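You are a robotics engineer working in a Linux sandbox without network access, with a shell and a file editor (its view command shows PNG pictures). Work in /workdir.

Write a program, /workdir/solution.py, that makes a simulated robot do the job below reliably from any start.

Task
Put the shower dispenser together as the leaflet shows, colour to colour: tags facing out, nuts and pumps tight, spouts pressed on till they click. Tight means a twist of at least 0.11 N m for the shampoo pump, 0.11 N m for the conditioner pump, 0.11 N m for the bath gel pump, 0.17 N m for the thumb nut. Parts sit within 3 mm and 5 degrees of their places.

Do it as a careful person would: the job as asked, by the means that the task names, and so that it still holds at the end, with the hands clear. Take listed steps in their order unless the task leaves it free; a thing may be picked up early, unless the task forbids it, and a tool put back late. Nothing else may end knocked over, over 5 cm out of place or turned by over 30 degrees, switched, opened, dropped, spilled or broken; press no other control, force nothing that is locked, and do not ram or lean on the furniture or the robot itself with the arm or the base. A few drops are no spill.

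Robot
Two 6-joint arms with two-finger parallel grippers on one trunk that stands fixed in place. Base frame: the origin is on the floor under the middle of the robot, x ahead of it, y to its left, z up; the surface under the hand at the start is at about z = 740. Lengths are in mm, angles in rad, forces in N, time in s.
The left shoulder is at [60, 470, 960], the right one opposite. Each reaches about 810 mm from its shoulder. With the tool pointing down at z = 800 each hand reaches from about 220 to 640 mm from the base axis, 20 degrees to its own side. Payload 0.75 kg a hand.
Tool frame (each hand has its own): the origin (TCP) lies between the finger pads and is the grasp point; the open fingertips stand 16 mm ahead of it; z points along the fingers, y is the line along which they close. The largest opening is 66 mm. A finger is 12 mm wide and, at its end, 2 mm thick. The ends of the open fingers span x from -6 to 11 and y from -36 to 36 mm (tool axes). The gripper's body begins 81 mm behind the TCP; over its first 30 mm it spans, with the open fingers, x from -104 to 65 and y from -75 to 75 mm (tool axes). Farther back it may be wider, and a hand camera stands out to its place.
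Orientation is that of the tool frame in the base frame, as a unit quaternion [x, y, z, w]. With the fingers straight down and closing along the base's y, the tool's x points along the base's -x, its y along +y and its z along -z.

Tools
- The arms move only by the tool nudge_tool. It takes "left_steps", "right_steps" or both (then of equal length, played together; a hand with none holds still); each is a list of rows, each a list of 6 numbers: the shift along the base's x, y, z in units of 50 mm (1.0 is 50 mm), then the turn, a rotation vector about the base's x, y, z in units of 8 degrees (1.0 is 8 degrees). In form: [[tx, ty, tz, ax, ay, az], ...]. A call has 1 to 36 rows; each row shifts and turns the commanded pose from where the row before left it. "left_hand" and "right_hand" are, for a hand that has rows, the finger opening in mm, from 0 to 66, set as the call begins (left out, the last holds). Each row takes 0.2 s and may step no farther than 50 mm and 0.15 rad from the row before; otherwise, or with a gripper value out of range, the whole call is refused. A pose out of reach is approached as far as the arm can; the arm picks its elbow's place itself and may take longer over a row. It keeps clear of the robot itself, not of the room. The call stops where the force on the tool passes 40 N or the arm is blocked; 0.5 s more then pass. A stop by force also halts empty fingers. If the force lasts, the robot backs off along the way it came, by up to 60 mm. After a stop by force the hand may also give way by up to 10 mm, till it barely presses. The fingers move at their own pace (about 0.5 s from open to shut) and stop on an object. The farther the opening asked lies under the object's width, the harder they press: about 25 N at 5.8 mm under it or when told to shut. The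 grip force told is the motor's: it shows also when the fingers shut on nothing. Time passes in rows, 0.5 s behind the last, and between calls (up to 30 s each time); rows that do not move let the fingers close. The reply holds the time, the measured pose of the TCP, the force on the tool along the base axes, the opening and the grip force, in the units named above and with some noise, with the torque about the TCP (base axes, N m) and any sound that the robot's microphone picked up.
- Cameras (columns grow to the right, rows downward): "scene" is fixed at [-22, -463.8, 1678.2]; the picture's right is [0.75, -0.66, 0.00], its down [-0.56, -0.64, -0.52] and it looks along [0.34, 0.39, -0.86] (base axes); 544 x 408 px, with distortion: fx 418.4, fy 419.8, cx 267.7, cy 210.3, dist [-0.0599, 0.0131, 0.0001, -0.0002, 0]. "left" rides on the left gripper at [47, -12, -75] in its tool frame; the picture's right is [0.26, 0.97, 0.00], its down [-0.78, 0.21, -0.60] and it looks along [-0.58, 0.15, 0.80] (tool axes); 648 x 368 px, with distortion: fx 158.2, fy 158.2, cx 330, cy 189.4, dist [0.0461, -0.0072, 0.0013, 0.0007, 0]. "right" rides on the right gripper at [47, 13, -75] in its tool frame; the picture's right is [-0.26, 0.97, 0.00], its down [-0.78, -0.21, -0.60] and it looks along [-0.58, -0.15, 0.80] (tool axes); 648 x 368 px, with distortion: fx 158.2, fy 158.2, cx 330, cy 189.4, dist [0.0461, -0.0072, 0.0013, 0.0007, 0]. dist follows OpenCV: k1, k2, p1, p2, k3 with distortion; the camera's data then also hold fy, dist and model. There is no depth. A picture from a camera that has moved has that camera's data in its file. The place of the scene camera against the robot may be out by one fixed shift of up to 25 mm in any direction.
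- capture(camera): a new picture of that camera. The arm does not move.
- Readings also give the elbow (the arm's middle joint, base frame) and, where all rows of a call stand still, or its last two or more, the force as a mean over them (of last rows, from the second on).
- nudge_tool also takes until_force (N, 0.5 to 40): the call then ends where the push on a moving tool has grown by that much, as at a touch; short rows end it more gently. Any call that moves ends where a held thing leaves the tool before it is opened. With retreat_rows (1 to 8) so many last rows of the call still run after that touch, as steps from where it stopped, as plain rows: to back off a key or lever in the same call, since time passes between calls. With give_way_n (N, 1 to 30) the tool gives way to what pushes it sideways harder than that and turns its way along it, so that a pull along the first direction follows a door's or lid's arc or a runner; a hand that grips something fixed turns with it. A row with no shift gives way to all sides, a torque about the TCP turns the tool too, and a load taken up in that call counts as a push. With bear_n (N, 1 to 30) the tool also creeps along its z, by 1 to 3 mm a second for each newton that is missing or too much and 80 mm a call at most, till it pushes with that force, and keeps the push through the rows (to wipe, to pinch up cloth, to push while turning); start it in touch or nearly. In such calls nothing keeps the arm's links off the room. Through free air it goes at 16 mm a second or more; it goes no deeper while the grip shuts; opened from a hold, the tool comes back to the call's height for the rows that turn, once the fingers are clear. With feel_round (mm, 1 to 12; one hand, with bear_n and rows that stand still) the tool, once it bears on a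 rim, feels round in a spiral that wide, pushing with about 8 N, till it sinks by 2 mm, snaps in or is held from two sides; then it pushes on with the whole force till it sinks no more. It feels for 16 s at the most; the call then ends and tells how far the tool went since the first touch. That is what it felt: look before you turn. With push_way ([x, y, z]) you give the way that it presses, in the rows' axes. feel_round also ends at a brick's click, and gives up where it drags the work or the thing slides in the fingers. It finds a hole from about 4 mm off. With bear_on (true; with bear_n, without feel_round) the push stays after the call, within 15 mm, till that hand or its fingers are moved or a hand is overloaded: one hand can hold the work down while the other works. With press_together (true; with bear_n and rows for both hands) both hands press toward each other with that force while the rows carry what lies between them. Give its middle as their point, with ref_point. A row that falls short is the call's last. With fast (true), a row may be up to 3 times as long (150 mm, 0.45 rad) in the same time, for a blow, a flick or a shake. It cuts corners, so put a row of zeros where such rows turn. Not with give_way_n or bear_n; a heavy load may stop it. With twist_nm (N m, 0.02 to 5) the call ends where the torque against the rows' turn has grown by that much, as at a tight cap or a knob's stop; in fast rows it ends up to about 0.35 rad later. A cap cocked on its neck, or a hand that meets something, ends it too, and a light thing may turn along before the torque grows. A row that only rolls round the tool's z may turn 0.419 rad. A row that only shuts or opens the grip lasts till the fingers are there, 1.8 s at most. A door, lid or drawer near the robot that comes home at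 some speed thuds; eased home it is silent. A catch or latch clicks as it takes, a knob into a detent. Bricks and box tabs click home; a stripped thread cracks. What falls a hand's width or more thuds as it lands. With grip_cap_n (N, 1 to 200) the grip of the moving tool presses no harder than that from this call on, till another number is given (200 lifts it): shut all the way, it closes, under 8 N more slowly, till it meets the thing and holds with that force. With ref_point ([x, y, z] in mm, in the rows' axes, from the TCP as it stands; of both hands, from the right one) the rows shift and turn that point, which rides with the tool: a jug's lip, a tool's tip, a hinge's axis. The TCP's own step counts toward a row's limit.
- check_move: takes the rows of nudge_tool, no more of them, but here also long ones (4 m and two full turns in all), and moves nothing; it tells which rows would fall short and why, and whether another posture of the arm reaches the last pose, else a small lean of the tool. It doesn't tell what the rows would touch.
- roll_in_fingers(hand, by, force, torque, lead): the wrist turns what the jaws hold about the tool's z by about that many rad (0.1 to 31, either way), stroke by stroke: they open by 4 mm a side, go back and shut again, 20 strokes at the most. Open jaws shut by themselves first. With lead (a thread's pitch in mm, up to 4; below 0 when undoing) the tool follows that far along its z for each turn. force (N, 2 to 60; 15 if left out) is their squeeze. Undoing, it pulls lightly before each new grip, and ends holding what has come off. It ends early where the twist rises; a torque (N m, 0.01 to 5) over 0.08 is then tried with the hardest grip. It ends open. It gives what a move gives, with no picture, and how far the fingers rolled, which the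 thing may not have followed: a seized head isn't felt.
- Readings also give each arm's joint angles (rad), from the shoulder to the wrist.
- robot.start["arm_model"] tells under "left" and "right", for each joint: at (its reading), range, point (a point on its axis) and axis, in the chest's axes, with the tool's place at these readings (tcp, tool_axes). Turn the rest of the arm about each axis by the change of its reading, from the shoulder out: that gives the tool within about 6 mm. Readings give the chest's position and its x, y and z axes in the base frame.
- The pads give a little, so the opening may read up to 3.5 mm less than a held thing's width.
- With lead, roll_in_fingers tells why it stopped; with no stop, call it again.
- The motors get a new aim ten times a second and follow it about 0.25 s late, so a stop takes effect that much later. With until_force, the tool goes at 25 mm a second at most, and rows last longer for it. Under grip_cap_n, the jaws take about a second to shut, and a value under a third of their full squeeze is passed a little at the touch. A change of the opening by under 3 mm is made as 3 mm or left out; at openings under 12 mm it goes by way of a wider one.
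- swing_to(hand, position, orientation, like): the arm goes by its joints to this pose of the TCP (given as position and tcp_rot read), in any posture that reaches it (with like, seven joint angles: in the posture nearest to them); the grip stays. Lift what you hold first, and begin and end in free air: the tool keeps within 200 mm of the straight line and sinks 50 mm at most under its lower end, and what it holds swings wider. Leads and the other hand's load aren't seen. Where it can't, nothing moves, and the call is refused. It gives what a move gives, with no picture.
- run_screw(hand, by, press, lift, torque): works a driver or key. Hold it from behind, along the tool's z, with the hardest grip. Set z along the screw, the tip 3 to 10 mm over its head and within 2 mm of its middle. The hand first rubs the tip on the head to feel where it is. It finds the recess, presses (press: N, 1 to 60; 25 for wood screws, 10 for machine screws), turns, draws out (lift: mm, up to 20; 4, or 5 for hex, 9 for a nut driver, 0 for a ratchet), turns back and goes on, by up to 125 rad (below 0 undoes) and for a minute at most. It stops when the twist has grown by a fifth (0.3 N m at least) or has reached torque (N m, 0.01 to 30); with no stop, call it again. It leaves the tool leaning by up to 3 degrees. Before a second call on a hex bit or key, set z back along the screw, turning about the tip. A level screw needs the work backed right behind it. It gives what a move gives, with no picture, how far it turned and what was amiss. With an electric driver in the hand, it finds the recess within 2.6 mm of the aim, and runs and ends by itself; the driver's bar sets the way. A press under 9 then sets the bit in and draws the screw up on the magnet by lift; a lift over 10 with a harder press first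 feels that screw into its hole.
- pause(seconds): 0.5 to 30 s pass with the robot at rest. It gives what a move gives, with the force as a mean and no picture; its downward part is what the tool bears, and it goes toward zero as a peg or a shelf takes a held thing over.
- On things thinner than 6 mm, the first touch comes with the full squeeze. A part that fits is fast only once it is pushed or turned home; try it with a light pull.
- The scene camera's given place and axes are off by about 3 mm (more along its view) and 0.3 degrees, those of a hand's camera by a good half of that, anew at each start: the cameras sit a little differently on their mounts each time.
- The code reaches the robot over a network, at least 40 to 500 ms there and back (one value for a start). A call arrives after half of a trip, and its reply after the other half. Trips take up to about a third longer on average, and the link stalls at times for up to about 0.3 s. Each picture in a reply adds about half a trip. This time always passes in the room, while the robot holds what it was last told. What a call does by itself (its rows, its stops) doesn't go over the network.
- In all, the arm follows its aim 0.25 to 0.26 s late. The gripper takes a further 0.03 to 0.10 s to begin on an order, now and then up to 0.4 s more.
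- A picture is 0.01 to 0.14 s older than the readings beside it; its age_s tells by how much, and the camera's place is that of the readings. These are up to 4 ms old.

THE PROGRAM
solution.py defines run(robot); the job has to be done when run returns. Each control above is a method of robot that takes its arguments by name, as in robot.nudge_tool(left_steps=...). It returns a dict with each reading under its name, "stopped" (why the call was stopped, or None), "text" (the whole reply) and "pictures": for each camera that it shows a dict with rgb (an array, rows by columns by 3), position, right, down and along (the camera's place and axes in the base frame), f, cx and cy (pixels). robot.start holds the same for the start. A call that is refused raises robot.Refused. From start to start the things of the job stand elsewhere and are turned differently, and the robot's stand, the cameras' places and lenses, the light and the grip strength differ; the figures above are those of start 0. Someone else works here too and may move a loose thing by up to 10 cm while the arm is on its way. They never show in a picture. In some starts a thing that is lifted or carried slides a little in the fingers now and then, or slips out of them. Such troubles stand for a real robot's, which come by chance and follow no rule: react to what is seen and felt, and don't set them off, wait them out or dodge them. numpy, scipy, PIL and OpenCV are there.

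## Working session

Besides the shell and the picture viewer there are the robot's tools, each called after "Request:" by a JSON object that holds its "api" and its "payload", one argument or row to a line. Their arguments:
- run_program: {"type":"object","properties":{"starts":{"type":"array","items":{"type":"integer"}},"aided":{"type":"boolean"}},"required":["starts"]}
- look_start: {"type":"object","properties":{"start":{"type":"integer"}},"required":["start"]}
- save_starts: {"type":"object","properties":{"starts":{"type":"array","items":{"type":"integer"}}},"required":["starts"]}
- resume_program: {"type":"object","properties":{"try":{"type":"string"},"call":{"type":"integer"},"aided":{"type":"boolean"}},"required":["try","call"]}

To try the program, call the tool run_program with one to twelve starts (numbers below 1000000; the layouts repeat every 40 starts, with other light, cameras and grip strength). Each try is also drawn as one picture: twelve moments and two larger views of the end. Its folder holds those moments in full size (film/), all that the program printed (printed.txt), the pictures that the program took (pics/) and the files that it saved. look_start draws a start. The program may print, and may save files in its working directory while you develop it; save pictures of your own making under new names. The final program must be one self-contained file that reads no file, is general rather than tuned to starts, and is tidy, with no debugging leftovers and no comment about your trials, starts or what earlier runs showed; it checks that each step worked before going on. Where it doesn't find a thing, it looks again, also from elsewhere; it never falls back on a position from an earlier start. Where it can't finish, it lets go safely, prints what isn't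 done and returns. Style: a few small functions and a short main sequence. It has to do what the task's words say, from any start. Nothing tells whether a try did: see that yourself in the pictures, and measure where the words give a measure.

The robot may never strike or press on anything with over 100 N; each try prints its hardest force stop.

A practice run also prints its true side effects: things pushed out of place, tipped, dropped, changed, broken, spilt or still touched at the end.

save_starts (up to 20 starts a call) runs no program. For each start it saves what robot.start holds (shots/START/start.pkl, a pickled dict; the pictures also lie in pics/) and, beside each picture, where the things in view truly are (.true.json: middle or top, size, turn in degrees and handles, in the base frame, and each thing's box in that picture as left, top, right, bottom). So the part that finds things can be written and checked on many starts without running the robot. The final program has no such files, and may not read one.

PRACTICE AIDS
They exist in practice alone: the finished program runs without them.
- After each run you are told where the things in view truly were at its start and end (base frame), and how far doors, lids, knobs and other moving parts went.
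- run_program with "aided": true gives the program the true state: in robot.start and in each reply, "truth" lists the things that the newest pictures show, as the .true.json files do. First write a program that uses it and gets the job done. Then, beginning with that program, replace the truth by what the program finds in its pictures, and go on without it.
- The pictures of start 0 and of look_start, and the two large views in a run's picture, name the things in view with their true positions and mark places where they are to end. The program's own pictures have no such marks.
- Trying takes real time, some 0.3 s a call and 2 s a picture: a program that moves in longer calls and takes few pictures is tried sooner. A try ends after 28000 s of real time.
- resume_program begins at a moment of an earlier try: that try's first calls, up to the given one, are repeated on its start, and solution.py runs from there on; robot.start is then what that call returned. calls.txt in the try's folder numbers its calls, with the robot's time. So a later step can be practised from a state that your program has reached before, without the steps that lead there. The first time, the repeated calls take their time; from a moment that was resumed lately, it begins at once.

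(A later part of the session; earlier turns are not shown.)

```bash
cd /workdir/src && cat d_arm.py; sleep 120; cat /tmp/dry.out
```

```text
from c_vision import *  # DEV

# ---------------------------------------------------------------- calibration and arm control


JITTER = np.array([1.2, 1.8, 2.5, 2.5, 3, 3.5]) / 1000
STIFFNESS = np.array([43, 265, 227, 78, 37, 10.4]) * 1000


class Trouble(Exception):
    """A step that did not work."""


class Stopped(Trouble):
    """A move that the robot ended early."""


class Moved(Trouble):
    """The holder has been moved."""


class OutOfReach(Trouble):
    """A step for which there is no room."""


class Calibration:
    """Kalman filter over what the joint readings hide, with the holder as its landmark.

    For each arm: six joint offsets, six droops under weight, the camera's shift and turn on its
    mount and the shoulder's on the trunk. Then the holder's x, y and yaw.
    """

    PART = {"left": slice(0, 24), "right": slice(24, 48)}

    def __init__(self):
        arm = np.r_[np.array([1.2, 1.2, 1.2, 2.5, 1.5, 2.5]) * DEG, np.array([0, 0.05, 0.1, 0.3, 0.3, 0]) * DEG,
                    1.7, 1.7, 2.4, [0.2 * DEG] * 3, 3, 3, 2, [0.3 * DEG] * 3]
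        self.x = np.zeros(51)
        self.cov = np.diag(np.r_[arm, arm, 0, 0, 0] ** 2)

    def state(self, side, x=None):
        return (self.x if x is None else x)[self.PART[side]].reshape(4, 6)

    def holder(self, x=None):
        return on_table(*(self.x if x is None else x)[48:])

    def loosen_holder(self, by, pose=None):
        """Allow for the holder standing that many mm off."""
        self.cov[48:, 48:] += np.diag([by, by, by / 150]) ** 2
        if pose is not None:
            self.x[48:] = *pose[:2, 3], yaw_of(pose)

    def bend(self, side, q, x=None):
        offsets, droops = self.state(side, x)[:2]
        return offsets + droops * weight_torque(q)

    def trunk(self, side, x=None):
        return shift(*SHOULDER[side]) @ pose_of(self.state(side, x)[3]) @ shift(*-SHOULDER[side])

    def tool(self, side, q, x=None):
        return self.trunk(side, x) @ forward(side, q + self.bend(side, q, x))

    def mount(self, arm, x=None):
        return arm.mount @ pose_of(self.state(arm.side, x)[2])

    def camera(self, picture, x=None):
        return self.tool(picture.arm.side, picture.q, x) @ self.mount(picture.arm, x)

    def loosen_joints(self, side):
        """Allow for what the model misses from one posture to the next."""
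        offsets = np.arange(6) + self.PART[side].start
        self.cov[offsets, offsets] += (0.05 * DEG) ** 2

    def learn(self, expected, fit):
        """Take in a fit in the camera's frame; expected(x) is the pose that a state foretells for it.

        A miss that is too large to be the arm's is put down to the holder having been moved.
        """
        def miss(x):
            return six_of(inv(fit.pose) @ expected(x))
        noise = inv(fit.information + np.eye(6) * 1e-6) * 3 + np.diag(np.r_[[0.3] * 3, [0.1 * DEG] * 3] ** 2)
        x = self.x
        for _ in range(3):
            now = miss(x)
            slopes = np.array([(miss(x + e * 1e-5) - now) / 1e-5 for e in np.eye(len(x))]).T
            if x is self.x: surprise = now @ inv(slopes @ self.cov @ slopes.T + noise) @ now  # DEV
            if x is self.x and now @ inv(slopes @ self.cov @ slopes.T + noise) @ now > 35:
                self.loosen_holder(norm(now * [1, 1, 0, 0, 0, 150]))
            gain = self.cov @ slopes.T @ inv(slopes @ self.cov @ slopes.T + noise)
            x = self.x - gain @ (now + slopes @ (self.x - x))
        note('learn', fit.share, fit.count, 'before', miss(self.x) / UNITS, 'holder', x[48:] / [1, 1, DEG], 'chi', round(surprise))  # DEV
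        self.x, self.cov = x, self.cov - gain @ slopes @ self.cov


class Arm:
    """Moves one arm through joint angles, allowing for the slack that friction leaves in each joint."""

    def __init__(self, robot, side, calibration):
        self.robot, self.side, self.calibration = robot, side, calibration
        self.sounds, self.held, self.in_hand, self.parked = "", None, None, False
        self.take(robot.start)
        self.slack, self.slack_cov = np.ones((6, 2)), np.array([np.diag([0, 0.2]) ** 2] * 6)
        self.start_anew()
        self.mount = inv(forward(side, self.q)) @ Picture(robot.start["pictures"][side]).given
        self.pictures = 0

    def start_anew(self):
        """The robot has made the measured pose its commanded one."""
        self.aim, self.heading, self.slack[:, 0] = self.q + self.sag(self.q), np.zeros(6), 0
        self.slack_cov[:, 0, 0] += 0.003 ** 2
        self.bare_slack = self.slack.copy()

    def take(self, reply):
        side = self.side
        q = np.delete(reply[side + "_joint angles"], 2) * ([1] * 6 if side == "right" else [-1, 1, 1, -1, 1, -1])
        read = shift(*reply[side + "_position"])
        read[:3, :3] = Rotation.from_quat(reply[side + "_tcp_rot"]).as_matrix()
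        fine = inverse(side, moved(read, gap(read, forward(side, q)) * [0, 0, 0, 0.5, 0.5, 0.5]))
        self.q = q if fine is None or abs(fine - q).max() > 0.05 else fine
        self.opening, self.grip = reply[side + "_gripper_width"], reply[side + "_grasp_force"]
        self.reply, self.sounds = reply, self.sounds + str(reply.get("heard") or "")

    def tool(self, q=None):
        return self.calibration.tool(self.side, self.q if q is None else q)

    def joints(self, tool, margin=0.03):
        """The joint readings at which the tool truly has this pose; None where it cannot."""
        q = inverse(self.side, inv(self.calibration.trunk(self.side)) @ tool)
        if q is not None:
            q = q - self.calibration.bend(self.side, q - self.calibration.state(self.side)[0])
            if np.all((q > JOINT_LOW + margin) & (q < JOINT_HIGH - margin)):
                return q
        return None

    def path(self, tools):
        """Joint readings for some poses; the arm waits out those that it cannot reach."""
        path = [self.q]
        for tool in tools:
            q = self.joints(tool, -0.03)
            path.append(path[-1] if q is None else q)
        return path[1:]

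    def play(self, q):
        return ([2.2, 10.5, 7.5, 2, 3.5, 3] + [0, 1.25, 0, 3, 3, 0] * abs(weight_torque(q))) / 1000

    def sag(self, q):
        return [0, -3.3, -1.2, -5, -5, 0] * weight_torque(q) / 1000

    def aim_for(self, q):
        return q + self.sag(q) + self.slack[:, 0] + self.slack[:, 1] * self.heading * self.play(q)

    def send(self, aims, opening=None, **options):
        rows = []
        for a, b in zip([self.aim, *aims], aims):
            step = gap(forward(self.side, a), forward(self.side, b))
            only_rolls = abs(b - a)[:5].max() < 1e-6
            n = int(max(norm(step[:3]) / 49, norm(step[3:]) / (0.41 if only_rolls else 0.147))) + 1
            rows += [(step / n / [50, 50, 50, 8 * DEG, 8 * DEG, 8 * DEG]).tolist()] * n
        if opening is not None:
            options[self.side + "_hand"] = float(opening)
        for i in range(0, len(rows), 36):
            self.take(self.robot.nudge_tool(**{self.side + "_steps": rows[i:i + 36]}, **options))
            if self.reply["stopped"]:
                note('STOPPED', self.reply["stopped"])  # DEV
                self.start_anew()
                raise Stopped(f"the {self.side} arm was stopped: {self.reply['stopped']}")
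        self.aim = np.array(aims[-1])
        if any(key.startswith(self.side + " hand out of reach") for key in self.reply):
            raise Trouble(f"the {self.side} arm fell short")

    def follow(self, path, push=None, **options):
        """Go through joint readings, one a row: in touch with a push (N), or in free air, which tells more about the slack."""
        start, aims = self.q, []
        for a, b, force in zip([start, *path], path, np.broadcast_to(0 if push is None else push, (len(path), 3))):
            self.heading = np.where(abs(b - a) > 2e-4, np.sign(b - a), self.heading)
            aims.append(self.aim_for(b) + force @ jacobian(self.side, b)[:3] / STIFFNESS)
        self.send(aims + aims[-1:], **options)
        if push is None:
            travel = min(abs(self.q - start).max(), 0.5)
            for j, (lag, play) in enumerate(zip(self.aim - self.q - self.sag(self.q), self.play(self.q))):
                cov = self.slack_cov[j] + np.diag([play * 0.15, 0.03]) ** 2 * (travel + 0.05)
                h = np.array([1, self.heading[j] * play])
                gain = cov @ h / (h @ cov @ h + JITTER[j] ** 2)
                self.slack[j] += gain * (lag - h @ self.slack[j])
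                self.slack_cov[j] = cov - np.outer(gain, h @ cov)

    def sweep(self, a, b, step=42.0, straight=False):
        """Joint readings from a to b, evenly spaced in the joints or along the tool's straight way."""
        if straight:
            path = [self.joints(tool, -0.03) for tool in line(self.tool(a), self.tool(b), step)]
            return None if any(q is None for q in path) or abs(np.diff([a, *path], axis=0)).max() > 0.3 else path
        tools = [forward(self.side, a + (b - a) * t) for t in np.linspace(0, 1, 7)]
        fastest = max(max(norm(g[:3]), norm(g[3:]) * 330) for g in map(gap, tools, tools[1:])) * 6
        return list(np.linspace(a, b, int(fastest / step) + 2)[1:])

    def go(self, goal, step=25.0, push=None):
        """Go straight to a pose; with a push (N), bear down with that much at the end."""
        path = self.path(line(self.tool(), goal, step))
        self.follow(path, None if push is None else np.linspace(0, -push * UP, len(path) + 1)[1:])

    def settle(self, goal, within=0.8, tries=4):
        """Correct till the tool is that near to a pose."""
        for k in range(tries):
            miss = gap(self.tool(), goal)
            if norm(miss * [1, 1, 0.4, 30, 30, 30]) < within:
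                break
            self.go(goal)
        note('settle', k, gap(self.tool(), goal) / [1, 1, 1, DEG, DEG, DEG])  # DEV

    def swing(self, axis, grip, first, last, step, **options):
        """Carry a grip round the z of `axis` from one angle to another."""
        path, aims = self.path([axis @ turn(2, a) @ grip for a in np.linspace(first, last, int(abs(last - first) / step) + 2)]), []
        for a, b in zip(path, path[1:]):
            self.heading = np.clip((b - a) / step / 0.02, -1, 1)
            aims.append(self.aim_for(b))
        self.send(aims, **options)

    def angle_round(self, axis, grip, first, last):
        """At which angle of a swing the tool stands."""
        angles = np.linspace(first, last, 25)
        paths = [(self.joints(axis @ turn(2, a) @ grip, -0.1), a) for a in angles]
        near = min((norm(q - self.q), a) for q, a in paths if q is not None)[1]
        return near + yaw_of(inv(axis @ turn(2, near)) @ self.tool() @ inv(grip))

    def outward(self):
        """The level directions away from the shoulder and round it."""
        out = unit((self.tool()[:3, 3] - SHOULDER[self.side]) * [1, 1, 0])
        return out, np.cross(UP, out)

    def rake(self, tool, size, rock):
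        """Bear down and zigzag across a pose, away from the shoulder: that way the joints leave the hand free to drop."""
        (out, aside), phases = self.outward(), np.r_[0, 0, np.linspace(0, 7 * np.pi, 29)]
        path = self.path([moved(tool, [*size * ((a / 10 - 1) * out + np.sin(a) * aside), 0, 0, rock * np.sin(a * 4 / 7)]) for a in phases])
        self.follow(path, 0.3 * (out + np.outer(np.cos(phases), aside)) - 3 * UP)

    def hold(self, thing, in_hand=None):
        """Note what the fingers hold now; its weight changes the slack."""
        self.held, self.in_hand, self.held_width, self.tries = thing, in_hand, self.opening, 0
        if thing is None:
            self.slack = self.bare_slack
        else:
            self.bare_slack = self.slack.copy()
            self.slack_cov[1:5, 0, 0] += 0.004 ** 2 * isinstance(thing, (Refill, Plate))

    def relax(self, opening=None):
        """Stop pushing any way."""
        self.heading = np.zeros(6)
        self.send([self.aim_for(self.q)] * 2, opening)

    def jaws(self, opening):
        """Open or shut the fingers, and wait till they are there."""
        if opening:
            self.relax(opening)
        else:
            self.send([self.aim] * 2, 0)
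        for _ in range(3):
            if self.grip < 12 if opening == 0 else abs(self.opening - opening) > 3:
                self.send([self.aim])

    def look(self):
        picture = Picture(self.robot.capture(camera=self.side)["pictures"][self.side])
        self.pictures += 1
        mount = inv(forward(self.side, self.q)) @ picture.given
        self.mount = moved(self.mount, gap(self.mount, mount) / self.pictures)
        self.q = inverse(self.side, picture.given @ inv(self.mount))
        picture.arm, picture.q = self, self.q
        picture.screens = [(fingers(round(self.opening)), inv(self.calibration.mount(self)))]
        return picture
```

```bash
cd /workdir/src && sed -n 275,290p g_job.py; sleep 45; cat /tmp/dry.out; cat /tmp/par_out
```

```text
    arm.go(shift(*rise) @ arm.tool(), 15)


def put_in(bench, arm, goal):
    """Put the held part on the holder and let go of it once it is down."""
    part, seat = arm.held, inv(bench.calibration.holder()) @ goal
    travel(bench, arm, arm.joints(shift(*way_up(part, goal, inv(arm.in_hand), part.ledges)) @ goal @ inv(arm.in_hand)))
    check_holder(bench, study_grip(bench, arm))
    note('hover', compare(bench, part, arm.tool() @ arm.in_hand))  # DEV
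    goal, arm.sounds = bench.calibration.holder() @ seat, ""
    arm.tries += 1
    for ledge in part.ledges:
        tool = goal @ inv(arm.in_hand)
        pass_ledge(arm, gauge(arm, tool, ledge) if isinstance(part, Nut) else tool, ledge)
        study_grip(bench, arm, 0.035)
        note('passed', tilt_of(arm.tool() @ arm.in_hand) / DEG, compare(bench, part, arm.tool() @ arm.in_hand))  # DEV
22  cPuR2> | lPlL6> lPlL6 tNuL11 sPuR7> sSpR2> cSpR2>  ; 12 44
29  cSpR5> tNuR4> tNuR3> HOLD(466,29,-99) HOLD(451,37,-105) | bReL3/40 tNuR3> sPuR6 sSpR2> cSpR12/32  ; 49 38
30  HOLD(410,33,-125) | lPlL8/40 tNuR9/48 tNuR6 sPuR8> sSpR4> cSpR5/32  ; 6 42
31  cReL2> bSpL2> HOLD(467,87,7) | bTaL5/32 sReL11> tNuR3> tNuL5/32 [tNu36:1.8] [bPu18:2.1] PUMP(554,-284,102) cPuR12> cSpR6/40 sSpR5/40 bSpL6 PUMP(621,-284,102)  ; 17 55
34  HOLD(429,-3,-171) | sReL3/48 tNuR5/40 [tNu36:1.3] sPuR16 [sPu36:1.8] cPuR7 [cPu24:2.6] bPuR9> sSpR4> sSpR5/32  ; 5 43
38  sPuR2> tNuR3> HOLD(378,19,-110) sSpR6> | cTaL8 tNuR5/40 sSpR5/40 bSpR20  ; 60 24
34  HOLD(429,-3,-171) | sReL3/48 tNuR5/40 [tNu36:1.3] sPuR16 [sPu36:1.8] cPuR7 [cPu24:2.6] bPuR9> sSpR4> sSpR5/32  ; 5 43
29  cSpR5> tNuR4> tNuR3> HOLD(466,29,-99) HOLD(451,37,-105) | bReL3/40 tNuR3> sPuR6 sSpR2> cSpR12/32  ; 49 38
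30  HOLD(410,33,-125) | lPlL8/40 tNuR9/48 tNuR6 sPuR8> sSpR4> cSpR5/32  ; 6 42
31  cReL2> bSpL2> HOLD(467,87,7) | bTaL5/32 sReL11> tNuR3> tNuL5/32 [tNu36:1.8] [bPu18:2.1] PUMP(554,-284,102) cPuR12> cSpR6/40 sSpR5/40 bSpL6 PUMP(621,-284,102)  ; 17 55
38  sPuR2> tNuR3> HOLD(378,19,-110) sSpR6> | cTaL8 tNuR5/40 sSpR5/40 bSpR20  ; 60 24
22  cPuR2> | lPlL6> lPlL6 tNuL11 sPuR7> sSpR2> cSpR2>  ; 12 44
```

```bash
cd /workdir && mkdir -p old/v47 && cp src/[a-h]_*.py old/v47/ && cat src/cfg.json
```

```text
{}
```

Request:
{"api": "run_program", "payload": {
  "starts": [189,154,150,151,158,182,119,120,121,122,123,124],
  "aided": true
}}

```text
start 189: the program ran to its end; ended at 1602 s after 841 calls; force stops 0; side effects: none; picture: runs/050_start189/film.png
truly, at the start (base frame, mm): dispenser holder middle [599.0, -86.0, 809.0], turned -89.0 degrees; shampoo refill middle [646.0, 317.0, 809.0], turned -53.0 degrees; shampoo tag middle [489.0, 385.0, 762.0], turned -81.0 degrees; conditioner refill middle [592.0, 164.0, 809.0], turned -77.0 degrees; conditioner tag middle [513.0, 231.0, 762.0], turned -81.0 degrees; bath gel refill middle [417.0, 459.0, 809.0], turned 11.0 degrees; bath gel tag middle [501.0, 308.0, 762.0], turned -81.0 degrees; lock plate middle [360.0, 129.0, 755.0], turned -108.0 degrees; shampoo pump middle [383.0, -206.0, 751.0], turned -150.0 degrees; shampoo spout middle [287.0, -275.0, 750.0], turned 159.0 degrees; conditioner pump middle [319.0, -458.0, 751.0], turned -84.0 degrees; conditioner spout middle [507.0, -220.0, 750.0], turned -177.0 degrees; bath gel pump middle [302.0, -203.0, 751.0], turned -179.0 degrees; bath gel spout middle [303.0, -109.0, 750.0], turned -50.0 degrees; thumb nut middle [484.0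, -86.0, 746.0], turned -178.0 degrees; thumb nut middle [367.0, -85.0, 746.0], turned -98.0 degrees
truly, at the end (base frame, mm): dispenser holder middle [446.0, 34.0, 809.0], turned -101.0 degrees; shampoo refill middle [466.0, 107.0, 817.0], turned -101.0 degrees; shampoo tag middle [416.0, 117.0, 765.0], turned -101.0 degrees; conditioner refill middle [451.0, 34.0, 817.0], turned -102.0 degrees; conditioner tag middle [402.0, 43.0, 765.0], turned -101.0 degrees; bath gel refill middle [436.0, -40.0, 817.0], turned 77.0 degrees; bath gel tag middle [387.0, -31.0, 765.0], turned -102.0 degrees; lock plate middle [451.0, 33.0, 864.0], turned 79.0 degrees; shampoo pump middle [466.0, 107.0, 835.0], turned 128.0 degrees; shampoo spout middle [454.0, 110.0, 908.0], turned -101.0 degrees; conditioner pump middle [451.0, 34.0, 835.0], turned 99.0 degrees; conditioner spout middle [439.0, 36.0, 908.0], turned -101.0 degrees; bath gel pump middle [436.0, -40.0, 835.0], turned 78.0 degrees; bath gel spout middle [424.0, -38.0, 908.0], turned -101.0 degrees; thumb nut middle [477.0, 159.0, 873.0], turned -132.0 degrees; thumb nut middle [426.0, -92.0, 873.0], turned -110.0 degrees

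start 154: the program ran to its end; ended at 2482 s after 1267 calls; force stops 0; side effects: none; picture: runs/050_start154/film.png
truly, at the start (base frame, mm): dispenser holder middle [473.0, -78.0, 809.0], turned -165.0 degrees; shampoo refill middle [312.0, 391.0, 809.0], turned -126.0 degrees; shampoo tag middle [428.0, 320.0, 762.0], turned -91.0 degrees; conditioner refill middle [534.0, 151.0, 809.0], turned 84.0 degrees; conditioner tag middle [424.0, 164.0, 762.0], turned -91.0 degrees; bath gel refill middle [527.0, 280.0, 809.0], turned -78.0 degrees; bath gel tag middle [426.0, 242.0, 762.0], turned -91.0 degrees; lock plate middle [329.0, 200.0, 755.0], turned -91.0 degrees; shampoo pump middle [565.0, -466.0, 751.0], turned -41.0 degrees; shampoo spout middle [520.0, -220.0, 750.0], turned -33.0 degrees; conditioner pump middle [546.0, -366.0, 753.0], turned 122.0 degrees; conditioner spout middle [389.0, -430.0, 750.0], turned 51.0 degrees; bath gel pump middle [606.0, -271.0, 760.0], turned -73.0 degrees; bath gel spout middle [290.0, -351.0, 750.0], turned 22.0 degrees; thumb nut middle [381.0, -252.0, 746.0], turned -165.0 degrees; thumb nut middle [331.0, -233.0, 746.0], turned 132.0 degrees
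truly, at the end (base frame, mm): dispenser holder middle [427.0, 1.0, 809.0], turned -168.0 degrees; shampoo refill middle [501.0, 12.0, 817.0], turned -169.0 degrees; shampoo tag middle [493.0, 61.0, 771.0], turned -168.0 degrees; conditioner refill middle [428.0, -4.0, 817.0], turned -167.0 degrees; conditioner tag middle [418.0, 46.0, 765.0], turned -168.0 degrees; bath gel refill middle [355.0, -19.0, 817.0], turned 101.0 degrees; bath gel tag middle [345.0, 30.0, 765.0], turned -168.0 degrees; lock plate middle [428.0, -5.0, 864.0], turned -168.0 degrees; shampoo pump middle [501.0, 12.0, 835.0], turned -82.0 degrees; shampoo spout middle [498.0, 25.0, 908.0], turned -167.0 degrees; conditioner pump middle [428.0, -4.0, 835.0], turned -166.0 degrees; conditioner spout middle [425.0, 8.0, 908.0], turned -168.0 degrees; bath gel pump middle [355.0, -19.0, 835.0], turned -149.0 degrees; bath gel spout middle [352.0, -6.0, 908.0], turned -166.0 degrees; thumb nut middle [553.0, 22.0, 873.0], turned -24.0 degrees; thumb nut middle [303.0, -30.0, 873.0], turned 133.0 degrees

start 150: the program ran to its end; ended at 1594 s after 773 calls; force stops 0; side effects: none; picture: runs/050_start150/film.png
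truly, at the start (base frame, mm): dispenser holder middle [479.0, -25.0, 809.0], turned -124.0 degrees; shampoo refill middle [530.0, 420.0, 809.0], turned 30.0 degrees; shampoo tag middle [416.0, 330.0, 762.0], turned -105.0 degrees; conditioner refill middle [597.0, 330.0, 809.0], turned -174.0 degrees; conditioner tag middle [376.0, 179.0, 762.0], turned -105.0 degrees; bath gel refill middle [494.0, 244.0, 809.0], turned -144.0 degrees; bath gel tag middle [396.0, 255.0, 762.0], turned -105.0 degrees; lock plate middle [250.0, 82.0, 755.0], turned -97.0 degrees; shampoo pump middle [586.0, -401.0, 754.0], turned -96.0 degrees; shampoo spout middle [621.0, -241.0, 750.0], turned 54.0 degrees; conditioner pump middle [331.0, -483.0, 751.0], turned 161.0 degrees; conditioner spout middle [242.0, -215.0, 750.0], turned -57.0 degrees; bath gel pump middle [432.0, -311.0, 751.0], turned -44.0 degrees; bath gel spout middle [289.0, -126.0, 750.0], turned 155.0 degrees; thumb nut middle [353.0, -250.0, 746.0], turned 111.0 degrees; thumb nut middle [437.0, -380.0, 746.0], turned 83.0 degrees
truly, at the end (base frame, mm): dispenser holder middle [408.0, 36.0, 809.0], turned -123.0 degrees; shampoo refill middle [453.0, 96.0, 817.0], turned -124.0 degrees; shampoo tag middle [411.0, 123.0, 765.0], turned -123.0 degrees; conditioner refill middle [412.0, 32.0, 817.0], turned 146.0 degrees; conditioner tag middle [370.0, 61.0, 765.0], turned -123.0 degrees; bath gel refill middle [371.0, -30.0, 817.0], turned 145.0 degrees; bath gel tag middle [328.0, -2.0, 765.0], turned -124.0 degrees; lock plate middle [412.0, 32.0, 864.0], turned 57.0 degrees; shampoo pump middle [453.0, 96.0, 835.0], turned 119.0 degrees; shampoo spout middle [442.0, 103.0, 908.0], turned -122.0 degrees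; conditioner pump middle [412.0, 32.0, 835.0], turned -154.0 degrees; conditioner spout middle [401.0, 39.0, 908.0], turned -122.0 degrees; bath gel pump middle [371.0, -30.0, 835.0], turned -141.0 degrees; bath gel spout middle [361.0, -23.0, 908.0], turned -124.0 degrees; thumb nut middle [482.0, 140.0, 873.0], turned 119.0 degrees; thumb nut middle [342.0, -74.0, 873.0], turned -112.0 degrees

start 151: the program ran to its end; ended at 2072 s after 960 calls; force stops 0; side effects: none; picture: runs/050_start151/film.png
truly, at the start (base frame, mm): dispenser holder middle [482.0, -2.0, 809.0], turned 7.0 degrees; shampoo refill middle [798.0, 383.0, 809.0], turned 52.0 degrees; shampoo tag middle [483.0, 349.0, 762.0], turned -89.0 degrees; conditioner refill middle [599.0, 142.0, 809.0], turned -53.0 degrees; conditioner tag middle [487.0, 193.0, 762.0], turned -89.0 degrees; bath gel refill middle [593.0, 291.0, 809.0], turned -159.0 degrees; bath gel tag middle [485.0, 271.0, 762.0], turned -89.0 degrees; lock plate middle [378.0, 320.0, 755.0], turned -81.0 degrees; shampoo pump middle [449.0, -403.0, 751.0], turned -129.0 degrees; shampoo spout middle [500.0, -172.0, 750.0], turned -123.0 degrees; conditioner pump middle [698.0, -251.0, 753.0], turned 140.0 degrees; conditioner spout middle [416.0, -293.0, 750.0], turned -86.0 degrees; bath gel pump middle [433.0, -102.0, 751.0], turned 87.0 degrees; bath gel spout middle [385.0, 141.0, 750.0], turned 107.0 degrees; thumb nut middle [383.0, -182.0, 746.0], turned 10.0 degrees; thumb nut middle [494.0, -281.0, 746.0], turned 149.0 degrees
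truly, at the end (base frame, mm): dispenser holder middle [467.0, 92.0, 809.0], turned 5.0 degrees; shampoo refill middle [392.0, 91.0, 817.0], turned 3.0 degrees; shampoo tag middle [396.0, 40.0, 765.0], turned 5.0 degrees; conditioner refill middle [466.0, 98.0, 817.0], turned 4.0 degrees; conditioner tag middle [472.0, 47.0, 765.0], turned 5.0 degrees; bath gel refill middle [542.0, 104.0, 817.0], turned -85.0 degrees; bath gel tag middle [545.0, 52.0, 765.0], turned 5.0 degrees; lock plate middle [466.0, 98.0, 864.0], turned 5.0 degrees; shampoo pump middle [392.0, 91.0, 835.0], turned -173.0 degrees; shampoo spout middle [393.0, 79.0, 908.0], turned 6.0 degrees; conditioner pump middle [466.0, 98.0, 835.0], turned 26.0 degrees; conditioner spout middle [468.0, 85.0, 908.0], turned 8.0 degrees; bath gel pump middle [542.0, 104.0, 835.0], turned 156.0 degrees; bath gel spout middle [544.0, 91.0, 908.0], turned 7.0 degrees; thumb nut middle [594.0, 108.0, 873.0], turned -103.0 degrees; thumb nut middle [339.0, 87.0, 873.0], turned -59.0 degrees

start 158: the program ran to its end; ended at 1925 s after 882 calls; force stops 0; side effects: none; picture: runs/050_start158/film.png
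truly, at the start (base frame, mm): dispenser holder middle [424.0, -6.0, 809.0], turned -92.0 degrees; shampoo refill middle [519.0, 240.0, 809.0], turned -46.0 degrees; shampoo tag middle [442.0, 372.0, 762.0], turned -93.0 degrees; conditioner refill middle [544.0, 138.0, 809.0], turned -33.0 degrees; conditioner tag middle [435.0, 216.0, 762.0], turned -93.0 degrees; bath gel refill middle [700.0, 462.0, 809.0], turned -113.0 degrees; bath gel tag middle [438.0, 294.0, 762.0], turned -93.0 degrees; lock plate middle [311.0, 236.0, 755.0], turned -93.0 degrees; shampoo pump middle [297.0, -89.0, 754.0], turned -74.0 degrees; shampoo spout middle [526.0, -8.0, 750.0], turned 14.0 degrees; conditioner pump middle [609.0, -360.0, 751.0], turned -43.0 degrees; conditioner spout middle [333.0, -234.0, 750.0], turned -42.0 degrees; bath gel pump middle [510.0, -191.0, 753.0], turned -86.0 degrees; bath gel spout middle [599.0, -89.0, 750.0], turned 30.0 degrees; thumb nut middle [289.0, -120.0, 746.0], turned 129.0 degrees; thumb nut middle [438.0, -349.0, 746.0], turned -98.0 degrees
truly, at the end (base frame, mm): dispenser holder middle [395.0, 11.0, 809.0], turned -105.0 degrees; shampoo refill middle [420.0, 82.0, 817.0], turned -106.0 degrees; shampoo tag middle [371.0, 96.0, 765.0], turned -105.0 degrees; conditioner refill middle [400.0, 10.0, 817.0], turned -106.0 degrees; conditioner tag middle [351.0, 23.0, 765.0], turned -105.0 degrees; bath gel refill middle [381.0, -63.0, 817.0], turned 165.0 degrees; bath gel tag middle [331.0, -52.0, 771.0], turned -105.0 degrees; lock plate middle [401.0, 9.0, 864.0], turned 75.0 degrees; shampoo pump middle [420.0, 82.0, 835.0], turned 105.0 degrees; shampoo spout middle [407.0, 85.0, 908.0], turned -103.0 degrees; conditioner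 pump middle [400.0, 10.0, 835.0], turned 73.0 degrees; conditioner spout middle [388.0, 14.0, 908.0], turned -108.0 degrees; bath gel pump middle [381.0, -63.0, 835.0], turned 164.0 degrees; bath gel spout middle [369.0, -59.0, 908.0], turned -107.0 degrees; thumb nut middle [367.0, -114.0, 873.0], turned 112.0 degrees; thumb nut middle [433.0, 133.0, 873.0], turned 65.0 degrees

start 182: the program ran to its end; ended at 594 s after 299 calls; force stops 0; side effects: none; picture: runs/050_start182/film.png
truly, at the start (base frame, mm): dispenser holder middle [343.0, 100.0, 809.0], turned -90.0 degrees; shampoo refill middle [477.0, 303.0, 809.0], turned -170.0 degrees; shampoo tag middle [310.0, 445.0, 762.0], turned -65.0 degrees; conditioner refill middle [490.0, 80.0, 809.0], turned 157.0 degrees; conditioner tag middle [376.0, 304.0, 762.0], turned -65.0 degrees; bath gel refill middle [458.0, 565.0, 809.0], turned 131.0 degrees; bath gel tag middle [343.0, 374.0, 762.0], turned -65.0 degrees; lock plate middle [200.0, 290.0, 755.0], turned -88.0 degrees; shampoo pump middle [310.0, -77.0, 751.0], turned 87.0 degrees; shampoo spout middle [339.0, -349.0, 750.0], turned -45.0 degrees; conditioner pump middle [264.0, -6.0, 754.0], turned -105.0 degrees; conditioner spout middle [230.0, -192.0, 750.0], turned -99.0 degrees; bath gel pump middle [412.0, -234.0, 753.0], turned -113.0 degrees; bath gel spout middle [440.0, -78.0, 750.0], turned -155.0 degrees; thumb nut middle [463.0, -13.0, 746.0], turned -2.0 degrees; thumb nut middle [277.0, -143.0, 746.0], turned 12.0 degrees
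truly, at the end (base frame, mm): dispenser holder middle [343.0, 100.0, 809.0], turned -90.0 degrees; shampoo refill middle [477.0, 303.0, 809.0], turned -170.0 degrees; shampoo tag middle [285.0, 387.0, 745.0], turned -31.0 degrees; conditioner refill middle [587.0, 485.0, 809.0], turned -179.0 degrees; conditioner tag middle [297.0, 100.0, 765.0], turned -90.0 degrees; bath gel refill middle [458.0, 565.0, 809.0], turned 131.0 degrees; bath gel tag middle [298.0, 25.0, 765.0], turned -90.0 degrees; lock plate middle [200.0, 290.0, 755.0], turned -88.0 degrees; shampoo pump middle [364.0, -428.0, 751.0], turned 90.0 degrees; shampoo spout middle [339.0, -349.0, 750.0], turned -45.0 degrees; conditioner pump middle [506.0, -429.0, 751.0], turned 47.0 degrees; conditioner spout middle [230.0, -192.0, 750.0], turned -99.0 degrees; bath gel pump middle [412.0, -234.0, 753.0], turned -113.0 degrees; bath gel spout middle [434.0, -495.0, 750.0], turned 134.0 degrees; thumb nut middle [297.0, -249.0, 746.0], turned 123.0 degrees; tag stand middle [342.0, 375.0, 747.0], turned -65.0 degrees
Stopped: no hand can move the shampoo tag. Not done: shampoo tag, shampoo refill, conditioner refill, bath gel refill, lock plate, thumb nut, thumb nut, shampoo pump, conditioner pump, bath gel pump, shampoo spout, conditioner spout, bath gel spout

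start 119: the program ran to its end; ended at 2701 s after 1604 calls; force stops 0; side effects: none; picture: runs/050_start119/film.png
truly, at the start (base frame, mm): dispenser holder middle [361.0, -29.0, 809.0], turned -90.0 degrees; shampoo refill middle [280.0, 519.0, 809.0], turned -80.0 degrees; shampoo tag middle [348.0, 366.0, 762.0], turned -88.0 degrees; conditioner refill middle [545.0, 66.0, 809.0], turned 177.0 degrees; conditioner tag middle [354.0, 210.0, 762.0], turned -88.0 degrees; bath gel refill middle [473.0, 434.0, 809.0], turned -151.0 degrees; bath gel tag middle [351.0, 288.0, 762.0], turned -88.0 degrees; lock plate middle [269.0, 316.0, 755.0], turned -98.0 degrees; shampoo pump middle [630.0, -273.0, 753.0], turned 117.0 degrees; shampoo spout middle [548.0, -25.0, 750.0], turned 141.0 degrees; conditioner pump middle [400.0, -411.0, 751.0], turned -91.0 degrees; conditioner spout middle [462.0, -203.0, 750.0], turned -57.0 degrees; bath gel pump middle [267.0, -360.0, 751.0], turned -139.0 degrees; bath gel spout middle [255.0, 7.0, 750.0], turned -165.0 degrees; thumb nut middle [232.0, -184.0, 746.0], turned -95.0 degrees; thumb nut middle [480.0, -72.0, 746.0], turned -58.0 degrees
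truly, at the end (base frame, mm): dispenser holder middle [362.0, -27.0, 809.0], turned -90.0 degrees; shampoo refill middle [368.0, 47.0, 817.0], turned -180.0 degrees; shampoo tag middle [316.0, 48.0, 765.0], turned -90.0 degrees; conditioner refill middle [367.0, -28.0, 817.0], turned 180.0 degrees; conditioner tag middle [317.0, -28.0, 765.0], turned -90.0 degrees; bath gel refill middle [368.0, -103.0, 817.0], turned -90.0 degrees; bath gel tag middle [316.0, -102.0, 765.0], turned -90.0 degrees; lock plate middle [368.0, -26.0, 864.0], turned 90.0 degrees; shampoo pump middle [539.0, -456.0, 751.0], turned -90.0 degrees; shampoo spout middle [548.0, -25.0, 750.0], turned 141.0 degrees; conditioner pump middle [435.0, -387.0, 751.0], turned -85.0 degrees; conditioner spout middle [462.0, -203.0, 750.0], turned -57.0 degrees; bath gel pump middle [361.0, -317.0, 751.0], turned 135.0 degrees; bath gel spout middle [255.0, 7.0, 750.0], turned -165.0 degrees; thumb nut middle [367.0, 101.0, 873.0], turned -174.0 degrees; thumb nut middle [383.0, -142.0, 760.0], turned -152.0 degrees
Stopped: the thumb nut is not to be seen. Not done: thumb nut, shampoo pump, conditioner pump, bath gel pump, shampoo spout, conditioner spout, bath gel spout

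start 120: the program ran to its end; ended at 1325 s after 716 calls; force stops 0; side effects: none; picture: runs/050_start120/film.png
truly, at the start (base frame, mm): dispenser holder middle [378.0, -17.0, 809.0], turned -34.0 degrees; shampoo refill middle [510.0, 406.0, 809.0], turned -137.0 degrees; shampoo tag middle [388.0, 427.0, 762.0], turned -95.0 degrees; conditioner refill middle [347.0, 161.0, 809.0], turned 35.0 degrees; conditioner tag middle [375.0, 271.0, 762.0], turned -95.0 degrees; bath gel refill middle [466.0, 233.0, 809.0], turned 118.0 degrees; bath gel tag middle [381.0, 349.0, 762.0], turned -95.0 degrees; lock plate middle [273.0, 373.0, 755.0], turned -77.0 degrees; shampoo pump middle [384.0, -379.0, 751.0], turned 116.0 degrees; shampoo spout middle [250.0, -351.0, 750.0], turned -43.0 degrees; conditioner pump middle [236.0, -197.0, 751.0], turned -76.0 degrees; conditioner spout middle [465.0, -389.0, 750.0], turned 35.0 degrees; bath gel pump middle [548.0, -303.0, 751.0], turned -178.0 degrees; bath gel spout middle [401.0, -186.0, 750.0], turned -105.0 degrees; thumb nut middle [573.0, -294.0, 746.0], turned -131.0 degrees; thumb nut middle [329.0, -294.0, 746.0], turned 82.0 degrees
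truly, at the end (base frame, mm): dispenser holder middle [376.0, -20.0, 809.0], turned -34.0 degrees; shampoo refill middle [317.0, 27.0, 817.0], turned -127.0 degrees; shampoo tag middle [288.0, -15.0, 765.0], turned -34.0 degrees; conditioner refill middle [378.0, -16.0, 817.0], turned -125.0 degrees; conditioner tag middle [350.0, -58.0, 765.0], turned -34.0 degrees; bath gel refill middle [441.0, -58.0, 817.0], turned -36.0 degrees; bath gel tag middle [412.0, -101.0, 765.0], turned -34.0 degrees; lock plate middle [379.0, -16.0, 864.0], turned 146.0 degrees; shampoo pump middle [317.0, 27.0, 835.0], turned -121.0 degrees; shampoo spout middle [309.0, 16.0, 908.0], turned -35.0 degrees; conditioner pump middle [378.0, -16.0, 835.0], turned 67.0 degrees; conditioner spout middle [371.0, -27.0, 908.0], turned -35.0 degrees; bath gel pump middle [441.0, -58.0, 835.0], turned -134.0 degrees; bath gel spout middle [434.0, -69.0, 908.0], turned -31.0 degrees; thumb nut middle [484.0, -88.0, 873.0], turned 129.0 degrees; thumb nut middle [273.0, 56.0, 873.0], turned -126.0 degrees

start 121: the program ran to its end; ended at 1422 s after 777 calls; force stops 0; side effects: none; picture: runs/050_start121/film.png
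truly, at the start (base frame, mm): dispenser holder middle [409.0, -52.0, 809.0], turned 91.0 degrees; shampoo refill middle [347.0, 502.0, 809.0], turned 121.0 degrees; shampoo tag middle [367.0, 375.0, 762.0], turned -114.0 degrees; conditioner refill middle [447.0, 453.0, 809.0], turned 122.0 degrees; conditioner tag middle [302.0, 233.0, 762.0], turned -114.0 degrees; bath gel refill middle [537.0, 80.0, 809.0], turned -111.0 degrees; bath gel tag middle [335.0, 304.0, 762.0], turned -114.0 degrees; lock plate middle [206.0, 250.0, 755.0], turned -94.0 degrees; shampoo pump middle [365.0, -290.0, 753.0], turned -87.0 degrees; shampoo spout middle [488.0, -385.0, 750.0], turned 0.0 degrees; conditioner pump middle [223.0, -276.0, 760.0], turned -46.0 degrees; conditioner spout middle [230.0, -455.0, 750.0], turned 180.0 degrees; bath gel pump middle [223.0, -216.0, 751.0], turned 155.0 degrees; bath gel spout middle [548.0, -204.0, 750.0], turned -53.0 degrees; thumb nut middle [211.0, -296.0, 746.0], turned -77.0 degrees; thumb nut middle [310.0, -415.0, 746.0], turned -83.0 degrees
truly, at the end (base frame, mm): dispenser holder middle [362.0, 27.0, 809.0], turned 89.0 degrees; shampoo refill middle [355.0, -48.0, 817.0], turned 176.0 degrees; shampoo tag middle [406.0, -50.0, 765.0], turned 89.0 degrees; conditioner refill middle [357.0, 27.0, 817.0], turned -2.0 degrees; conditioner tag middle [408.0, 25.0, 765.0], turned 89.0 degrees; bath gel refill middle [358.0, 102.0, 817.0], turned -2.0 degrees; bath gel tag middle [410.0, 100.0, 765.0], turned 89.0 degrees; lock plate middle [356.0, 26.0, 864.0], turned -91.0 degrees; shampoo pump middle [355.0, -48.0, 835.0], turned 75.0 degrees; shampoo spout middle [368.0, -48.0, 908.0], turned 87.0 degrees; conditioner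 pump middle [357.0, 27.0, 835.0], turned 130.0 degrees; conditioner spout middle [370.0, 26.0, 908.0], turned 86.0 degrees; bath gel pump middle [358.0, 102.0, 835.0], turned 96.0 degrees; bath gel spout middle [371.0, 102.0, 908.0], turned 90.0 degrees; thumb nut middle [360.0, 155.0, 873.0], turned -164.0 degrees; thumb nut middle [354.0, -101.0, 873.0], turned 8.0 degrees

start 122: the program ran to its end; ended at 1888 s after 842 calls; force stops 0; side effects: none; picture: runs/050_start122/film.png
truly, at the start (base frame, mm): dispenser holder middle [382.0, 5.0, 809.0], turned -101.0 degrees; shampoo refill middle [597.0, 69.0, 809.0], turned -163.0 degrees; shampoo tag middle [347.0, 398.0, 762.0], turned -78.0 degrees; conditioner refill middle [463.0, 492.0, 809.0], turned 117.0 degrees; conditioner tag middle [380.0, 245.0, 762.0], turned -78.0 degrees; bath gel refill middle [527.0, 330.0, 809.0], turned 145.0 degrees; bath gel tag middle [364.0, 322.0, 762.0], turned -78.0 degrees; lock plate middle [236.0, 309.0, 755.0], turned -89.0 degrees; shampoo pump middle [574.0, -332.0, 751.0], turned 14.0 degrees; shampoo spout middle [287.0, -232.0, 750.0], turned 1.0 degrees; conditioner pump middle [476.0, -370.0, 751.0], turned -100.0 degrees; conditioner spout middle [400.0, -319.0, 750.0], turned -42.0 degrees; bath gel pump middle [554.0, -136.0, 751.0], turned 71.0 degrees; bath gel spout middle [513.0, -55.0, 750.0], turned -74.0 degrees; thumb nut middle [240.0, -5.0, 746.0], turned 88.0 degrees; thumb nut middle [397.0, -253.0, 746.0], turned -177.0 degrees
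truly, at the end (base frame, mm): dispenser holder middle [382.0, 4.0, 809.0], turned -101.0 degrees; shampoo refill middle [402.0, 77.0, 817.0], turned 169.0 degrees; shampoo tag middle [352.0, 85.0, 765.0], turned -101.0 degrees; conditioner refill middle [387.0, 3.0, 817.0], turned 169.0 degrees; conditioner tag middle [338.0, 12.0, 765.0], turned -101.0 degrees; bath gel refill middle [372.0, -70.0, 817.0], turned 169.0 degrees; bath gel tag middle [323.0, -61.0, 765.0], turned -101.0 degrees; lock plate middle [388.0, 2.0, 864.0], turned 79.0 degrees; shampoo pump middle [402.0, 77.0, 835.0], turned -60.0 degrees; shampoo spout middle [389.0, 79.0, 908.0], turned -99.0 degrees; conditioner pump middle [387.0, 3.0, 835.0], turned 77.0 degrees; conditioner spout middle [375.0, 6.0, 908.0], turned -103.0 degrees; bath gel pump middle [372.0, -70.0, 835.0], turned 93.0 degrees; bath gel spout middle [359.0, -68.0, 908.0], turned -100.0 degrees; thumb nut middle [412.0, 128.0, 873.0], turned -171.0 degrees; thumb nut middle [362.0, -123.0, 873.0], turned 74.0 degrees

start 123: the program ran to its end; ended at 1255 s after 685 calls; force stops 0; side effects: none; picture: runs/050_start123/film.png
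truly, at the start (base frame, mm): dispenser holder middle [392.0, -30.0, 809.0], turned -88.0 degrees; shampoo refill middle [534.0, 307.0, 809.0], turned -105.0 degrees; shampoo tag middle [416.0, 359.0, 762.0], turned -112.0 degrees; conditioner refill middle [553.0, -21.0, 809.0], turned 81.0 degrees; conditioner tag middle [358.0, 215.0, 762.0], turned -112.0 degrees; bath gel refill middle [528.0, 154.0, 809.0], turned 64.0 degrees; bath gel tag middle [387.0, 287.0, 762.0], turned -112.0 degrees; lock plate middle [276.0, 266.0, 755.0], turned -85.0 degrees; shampoo spout middle [314.0, -464.0, 750.0], turned -21.0 degrees; conditioner pump middle [320.0, -212.0, 754.0], turned -38.0 degrees; conditioner spout middle [601.0, -341.0, 750.0], turned -151.0 degrees; bath gel pump middle [399.0, -525.0, 751.0], turned 158.0 degrees; bath gel spout middle [494.0, -493.0, 750.0], turned 67.0 degrees; thumb nut middle [284.0, 42.0, 746.0], turned -151.0 degrees; thumb nut middle [381.0, -224.0, 746.0], turned -113.0 degrees; pump stand middle [488.0, -350.0, 800.0], turned -90.0 degrees
truly, at the end (base frame, mm): dispenser holder middle [390.0, -29.0, 809.0], turned -87.0 degrees; shampoo refill middle [391.0, 47.0, 817.0], turned -175.0 degrees; shampoo tag middle [339.0, 44.0, 765.0], turned -87.0 degrees; conditioner refill middle [395.0, -28.0, 817.0], turned 92.0 degrees; conditioner tag middle [344.0, -31.0, 765.0], turned -87.0 degrees; bath gel refill middle [399.0, -103.0, 817.0], turned 91.0 degrees; bath gel tag middle [349.0, -106.0, 765.0], turned -87.0 degrees; lock plate middle [395.0, -28.0, 864.0], turned 93.0 degrees; shampoo pump middle [391.0, 47.0, 835.0], turned 113.0 degrees; shampoo spout middle [378.0, 46.0, 908.0], turned -87.0 degrees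; conditioner pump middle [395.0, -28.0, 835.0], turned 95.0 degrees; conditioner spout middle [382.0, -29.0, 908.0], turned -88.0 degrees; bath gel pump middle [399.0, -103.0, 835.0], turned 114.0 degrees; bath gel spout middle [386.0, -104.0, 908.0], turned -87.0 degrees; thumb nut middle [388.0, 100.0, 873.0], turned -157.0 degrees; thumb nut middle [402.0, -156.0, 873.0], turned 169.0 degrees

start 124: the program ran to its end; ended at 1465 s after 794 calls; force stops 0; side effects: none; picture: runs/050_start124/film.png
truly, at the start (base frame, mm): dispenser holder middle [432.0, 88.0, 809.0], turned -91.0 degrees; shampoo refill middle [621.0, 317.0, 809.0], turned -97.0 degrees; shampoo tag middle [457.0, 495.0, 762.0], turned -104.0 degrees; conditioner refill middle [314.0, 86.0, 809.0], turned 107.0 degrees; conditioner tag middle [418.0, 344.0, 762.0], turned -104.0 degrees; bath gel refill middle [529.0, 469.0, 809.0], turned -180.0 degrees; bath gel tag middle [437.0, 419.0, 762.0], turned -104.0 degrees; lock plate middle [326.0, 403.0, 755.0], turned -90.0 degrees; shampoo pump middle [634.0, 112.0, 751.0], turned -61.0 degrees; shampoo spout middle [415.0, -359.0, 750.0], turned -119.0 degrees; conditioner pump middle [554.0, -25.0, 751.0], turned 173.0 degrees; conditioner spout middle [340.0, -339.0, 750.0], turned 137.0 degrees; bath gel pump middle [349.0, -232.0, 760.0], turned -98.0 degrees; bath gel spout middle [403.0, -254.0, 750.0], turned 25.0 degrees; thumb nut middle [434.0, -139.0, 746.0], turned -93.0 degrees; thumb nut middle [351.0, -95.0, 746.0], turned 170.0 degrees
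truly, at the end (base frame, mm): dispenser holder middle [435.0, 88.0, 809.0], turned -93.0 degrees; shampoo refill middle [443.0, 162.0, 817.0], turned 177.0 degrees; shampoo tag middle [392.0, 165.0, 765.0], turned -92.0 degrees; conditioner refill middle [440.0, 87.0, 817.0], turned 87.0 degrees; conditioner tag middle [389.0, 89.0, 765.0], turned -93.0 degrees; bath gel refill middle [436.0, 13.0, 817.0], turned -91.0 degrees; bath gel tag middle [386.0, 15.0, 765.0], turned -93.0 degrees; lock plate middle [441.0, 88.0, 864.0], turned -93.0 degrees; shampoo pump middle [443.0, 162.0, 835.0], turned 58.0 degrees; shampoo spout middle [430.0, 163.0, 908.0], turned -91.0 degrees; conditioner pump middle [440.0, 87.0, 835.0], turned 94.0 degrees; conditioner spout middle [427.0, 88.0, 908.0], turned -92.0 degrees; bath gel pump middle [436.0, 13.0, 835.0], turned 89.0 degrees; bath gel spout middle [423.0, 12.0, 908.0], turned -89.0 degrees; thumb nut middle [445.0, 215.0, 873.0], turned -55.0 degrees; thumb nut middle [434.0, -41.0, 873.0], turned 73.0 degrees
```

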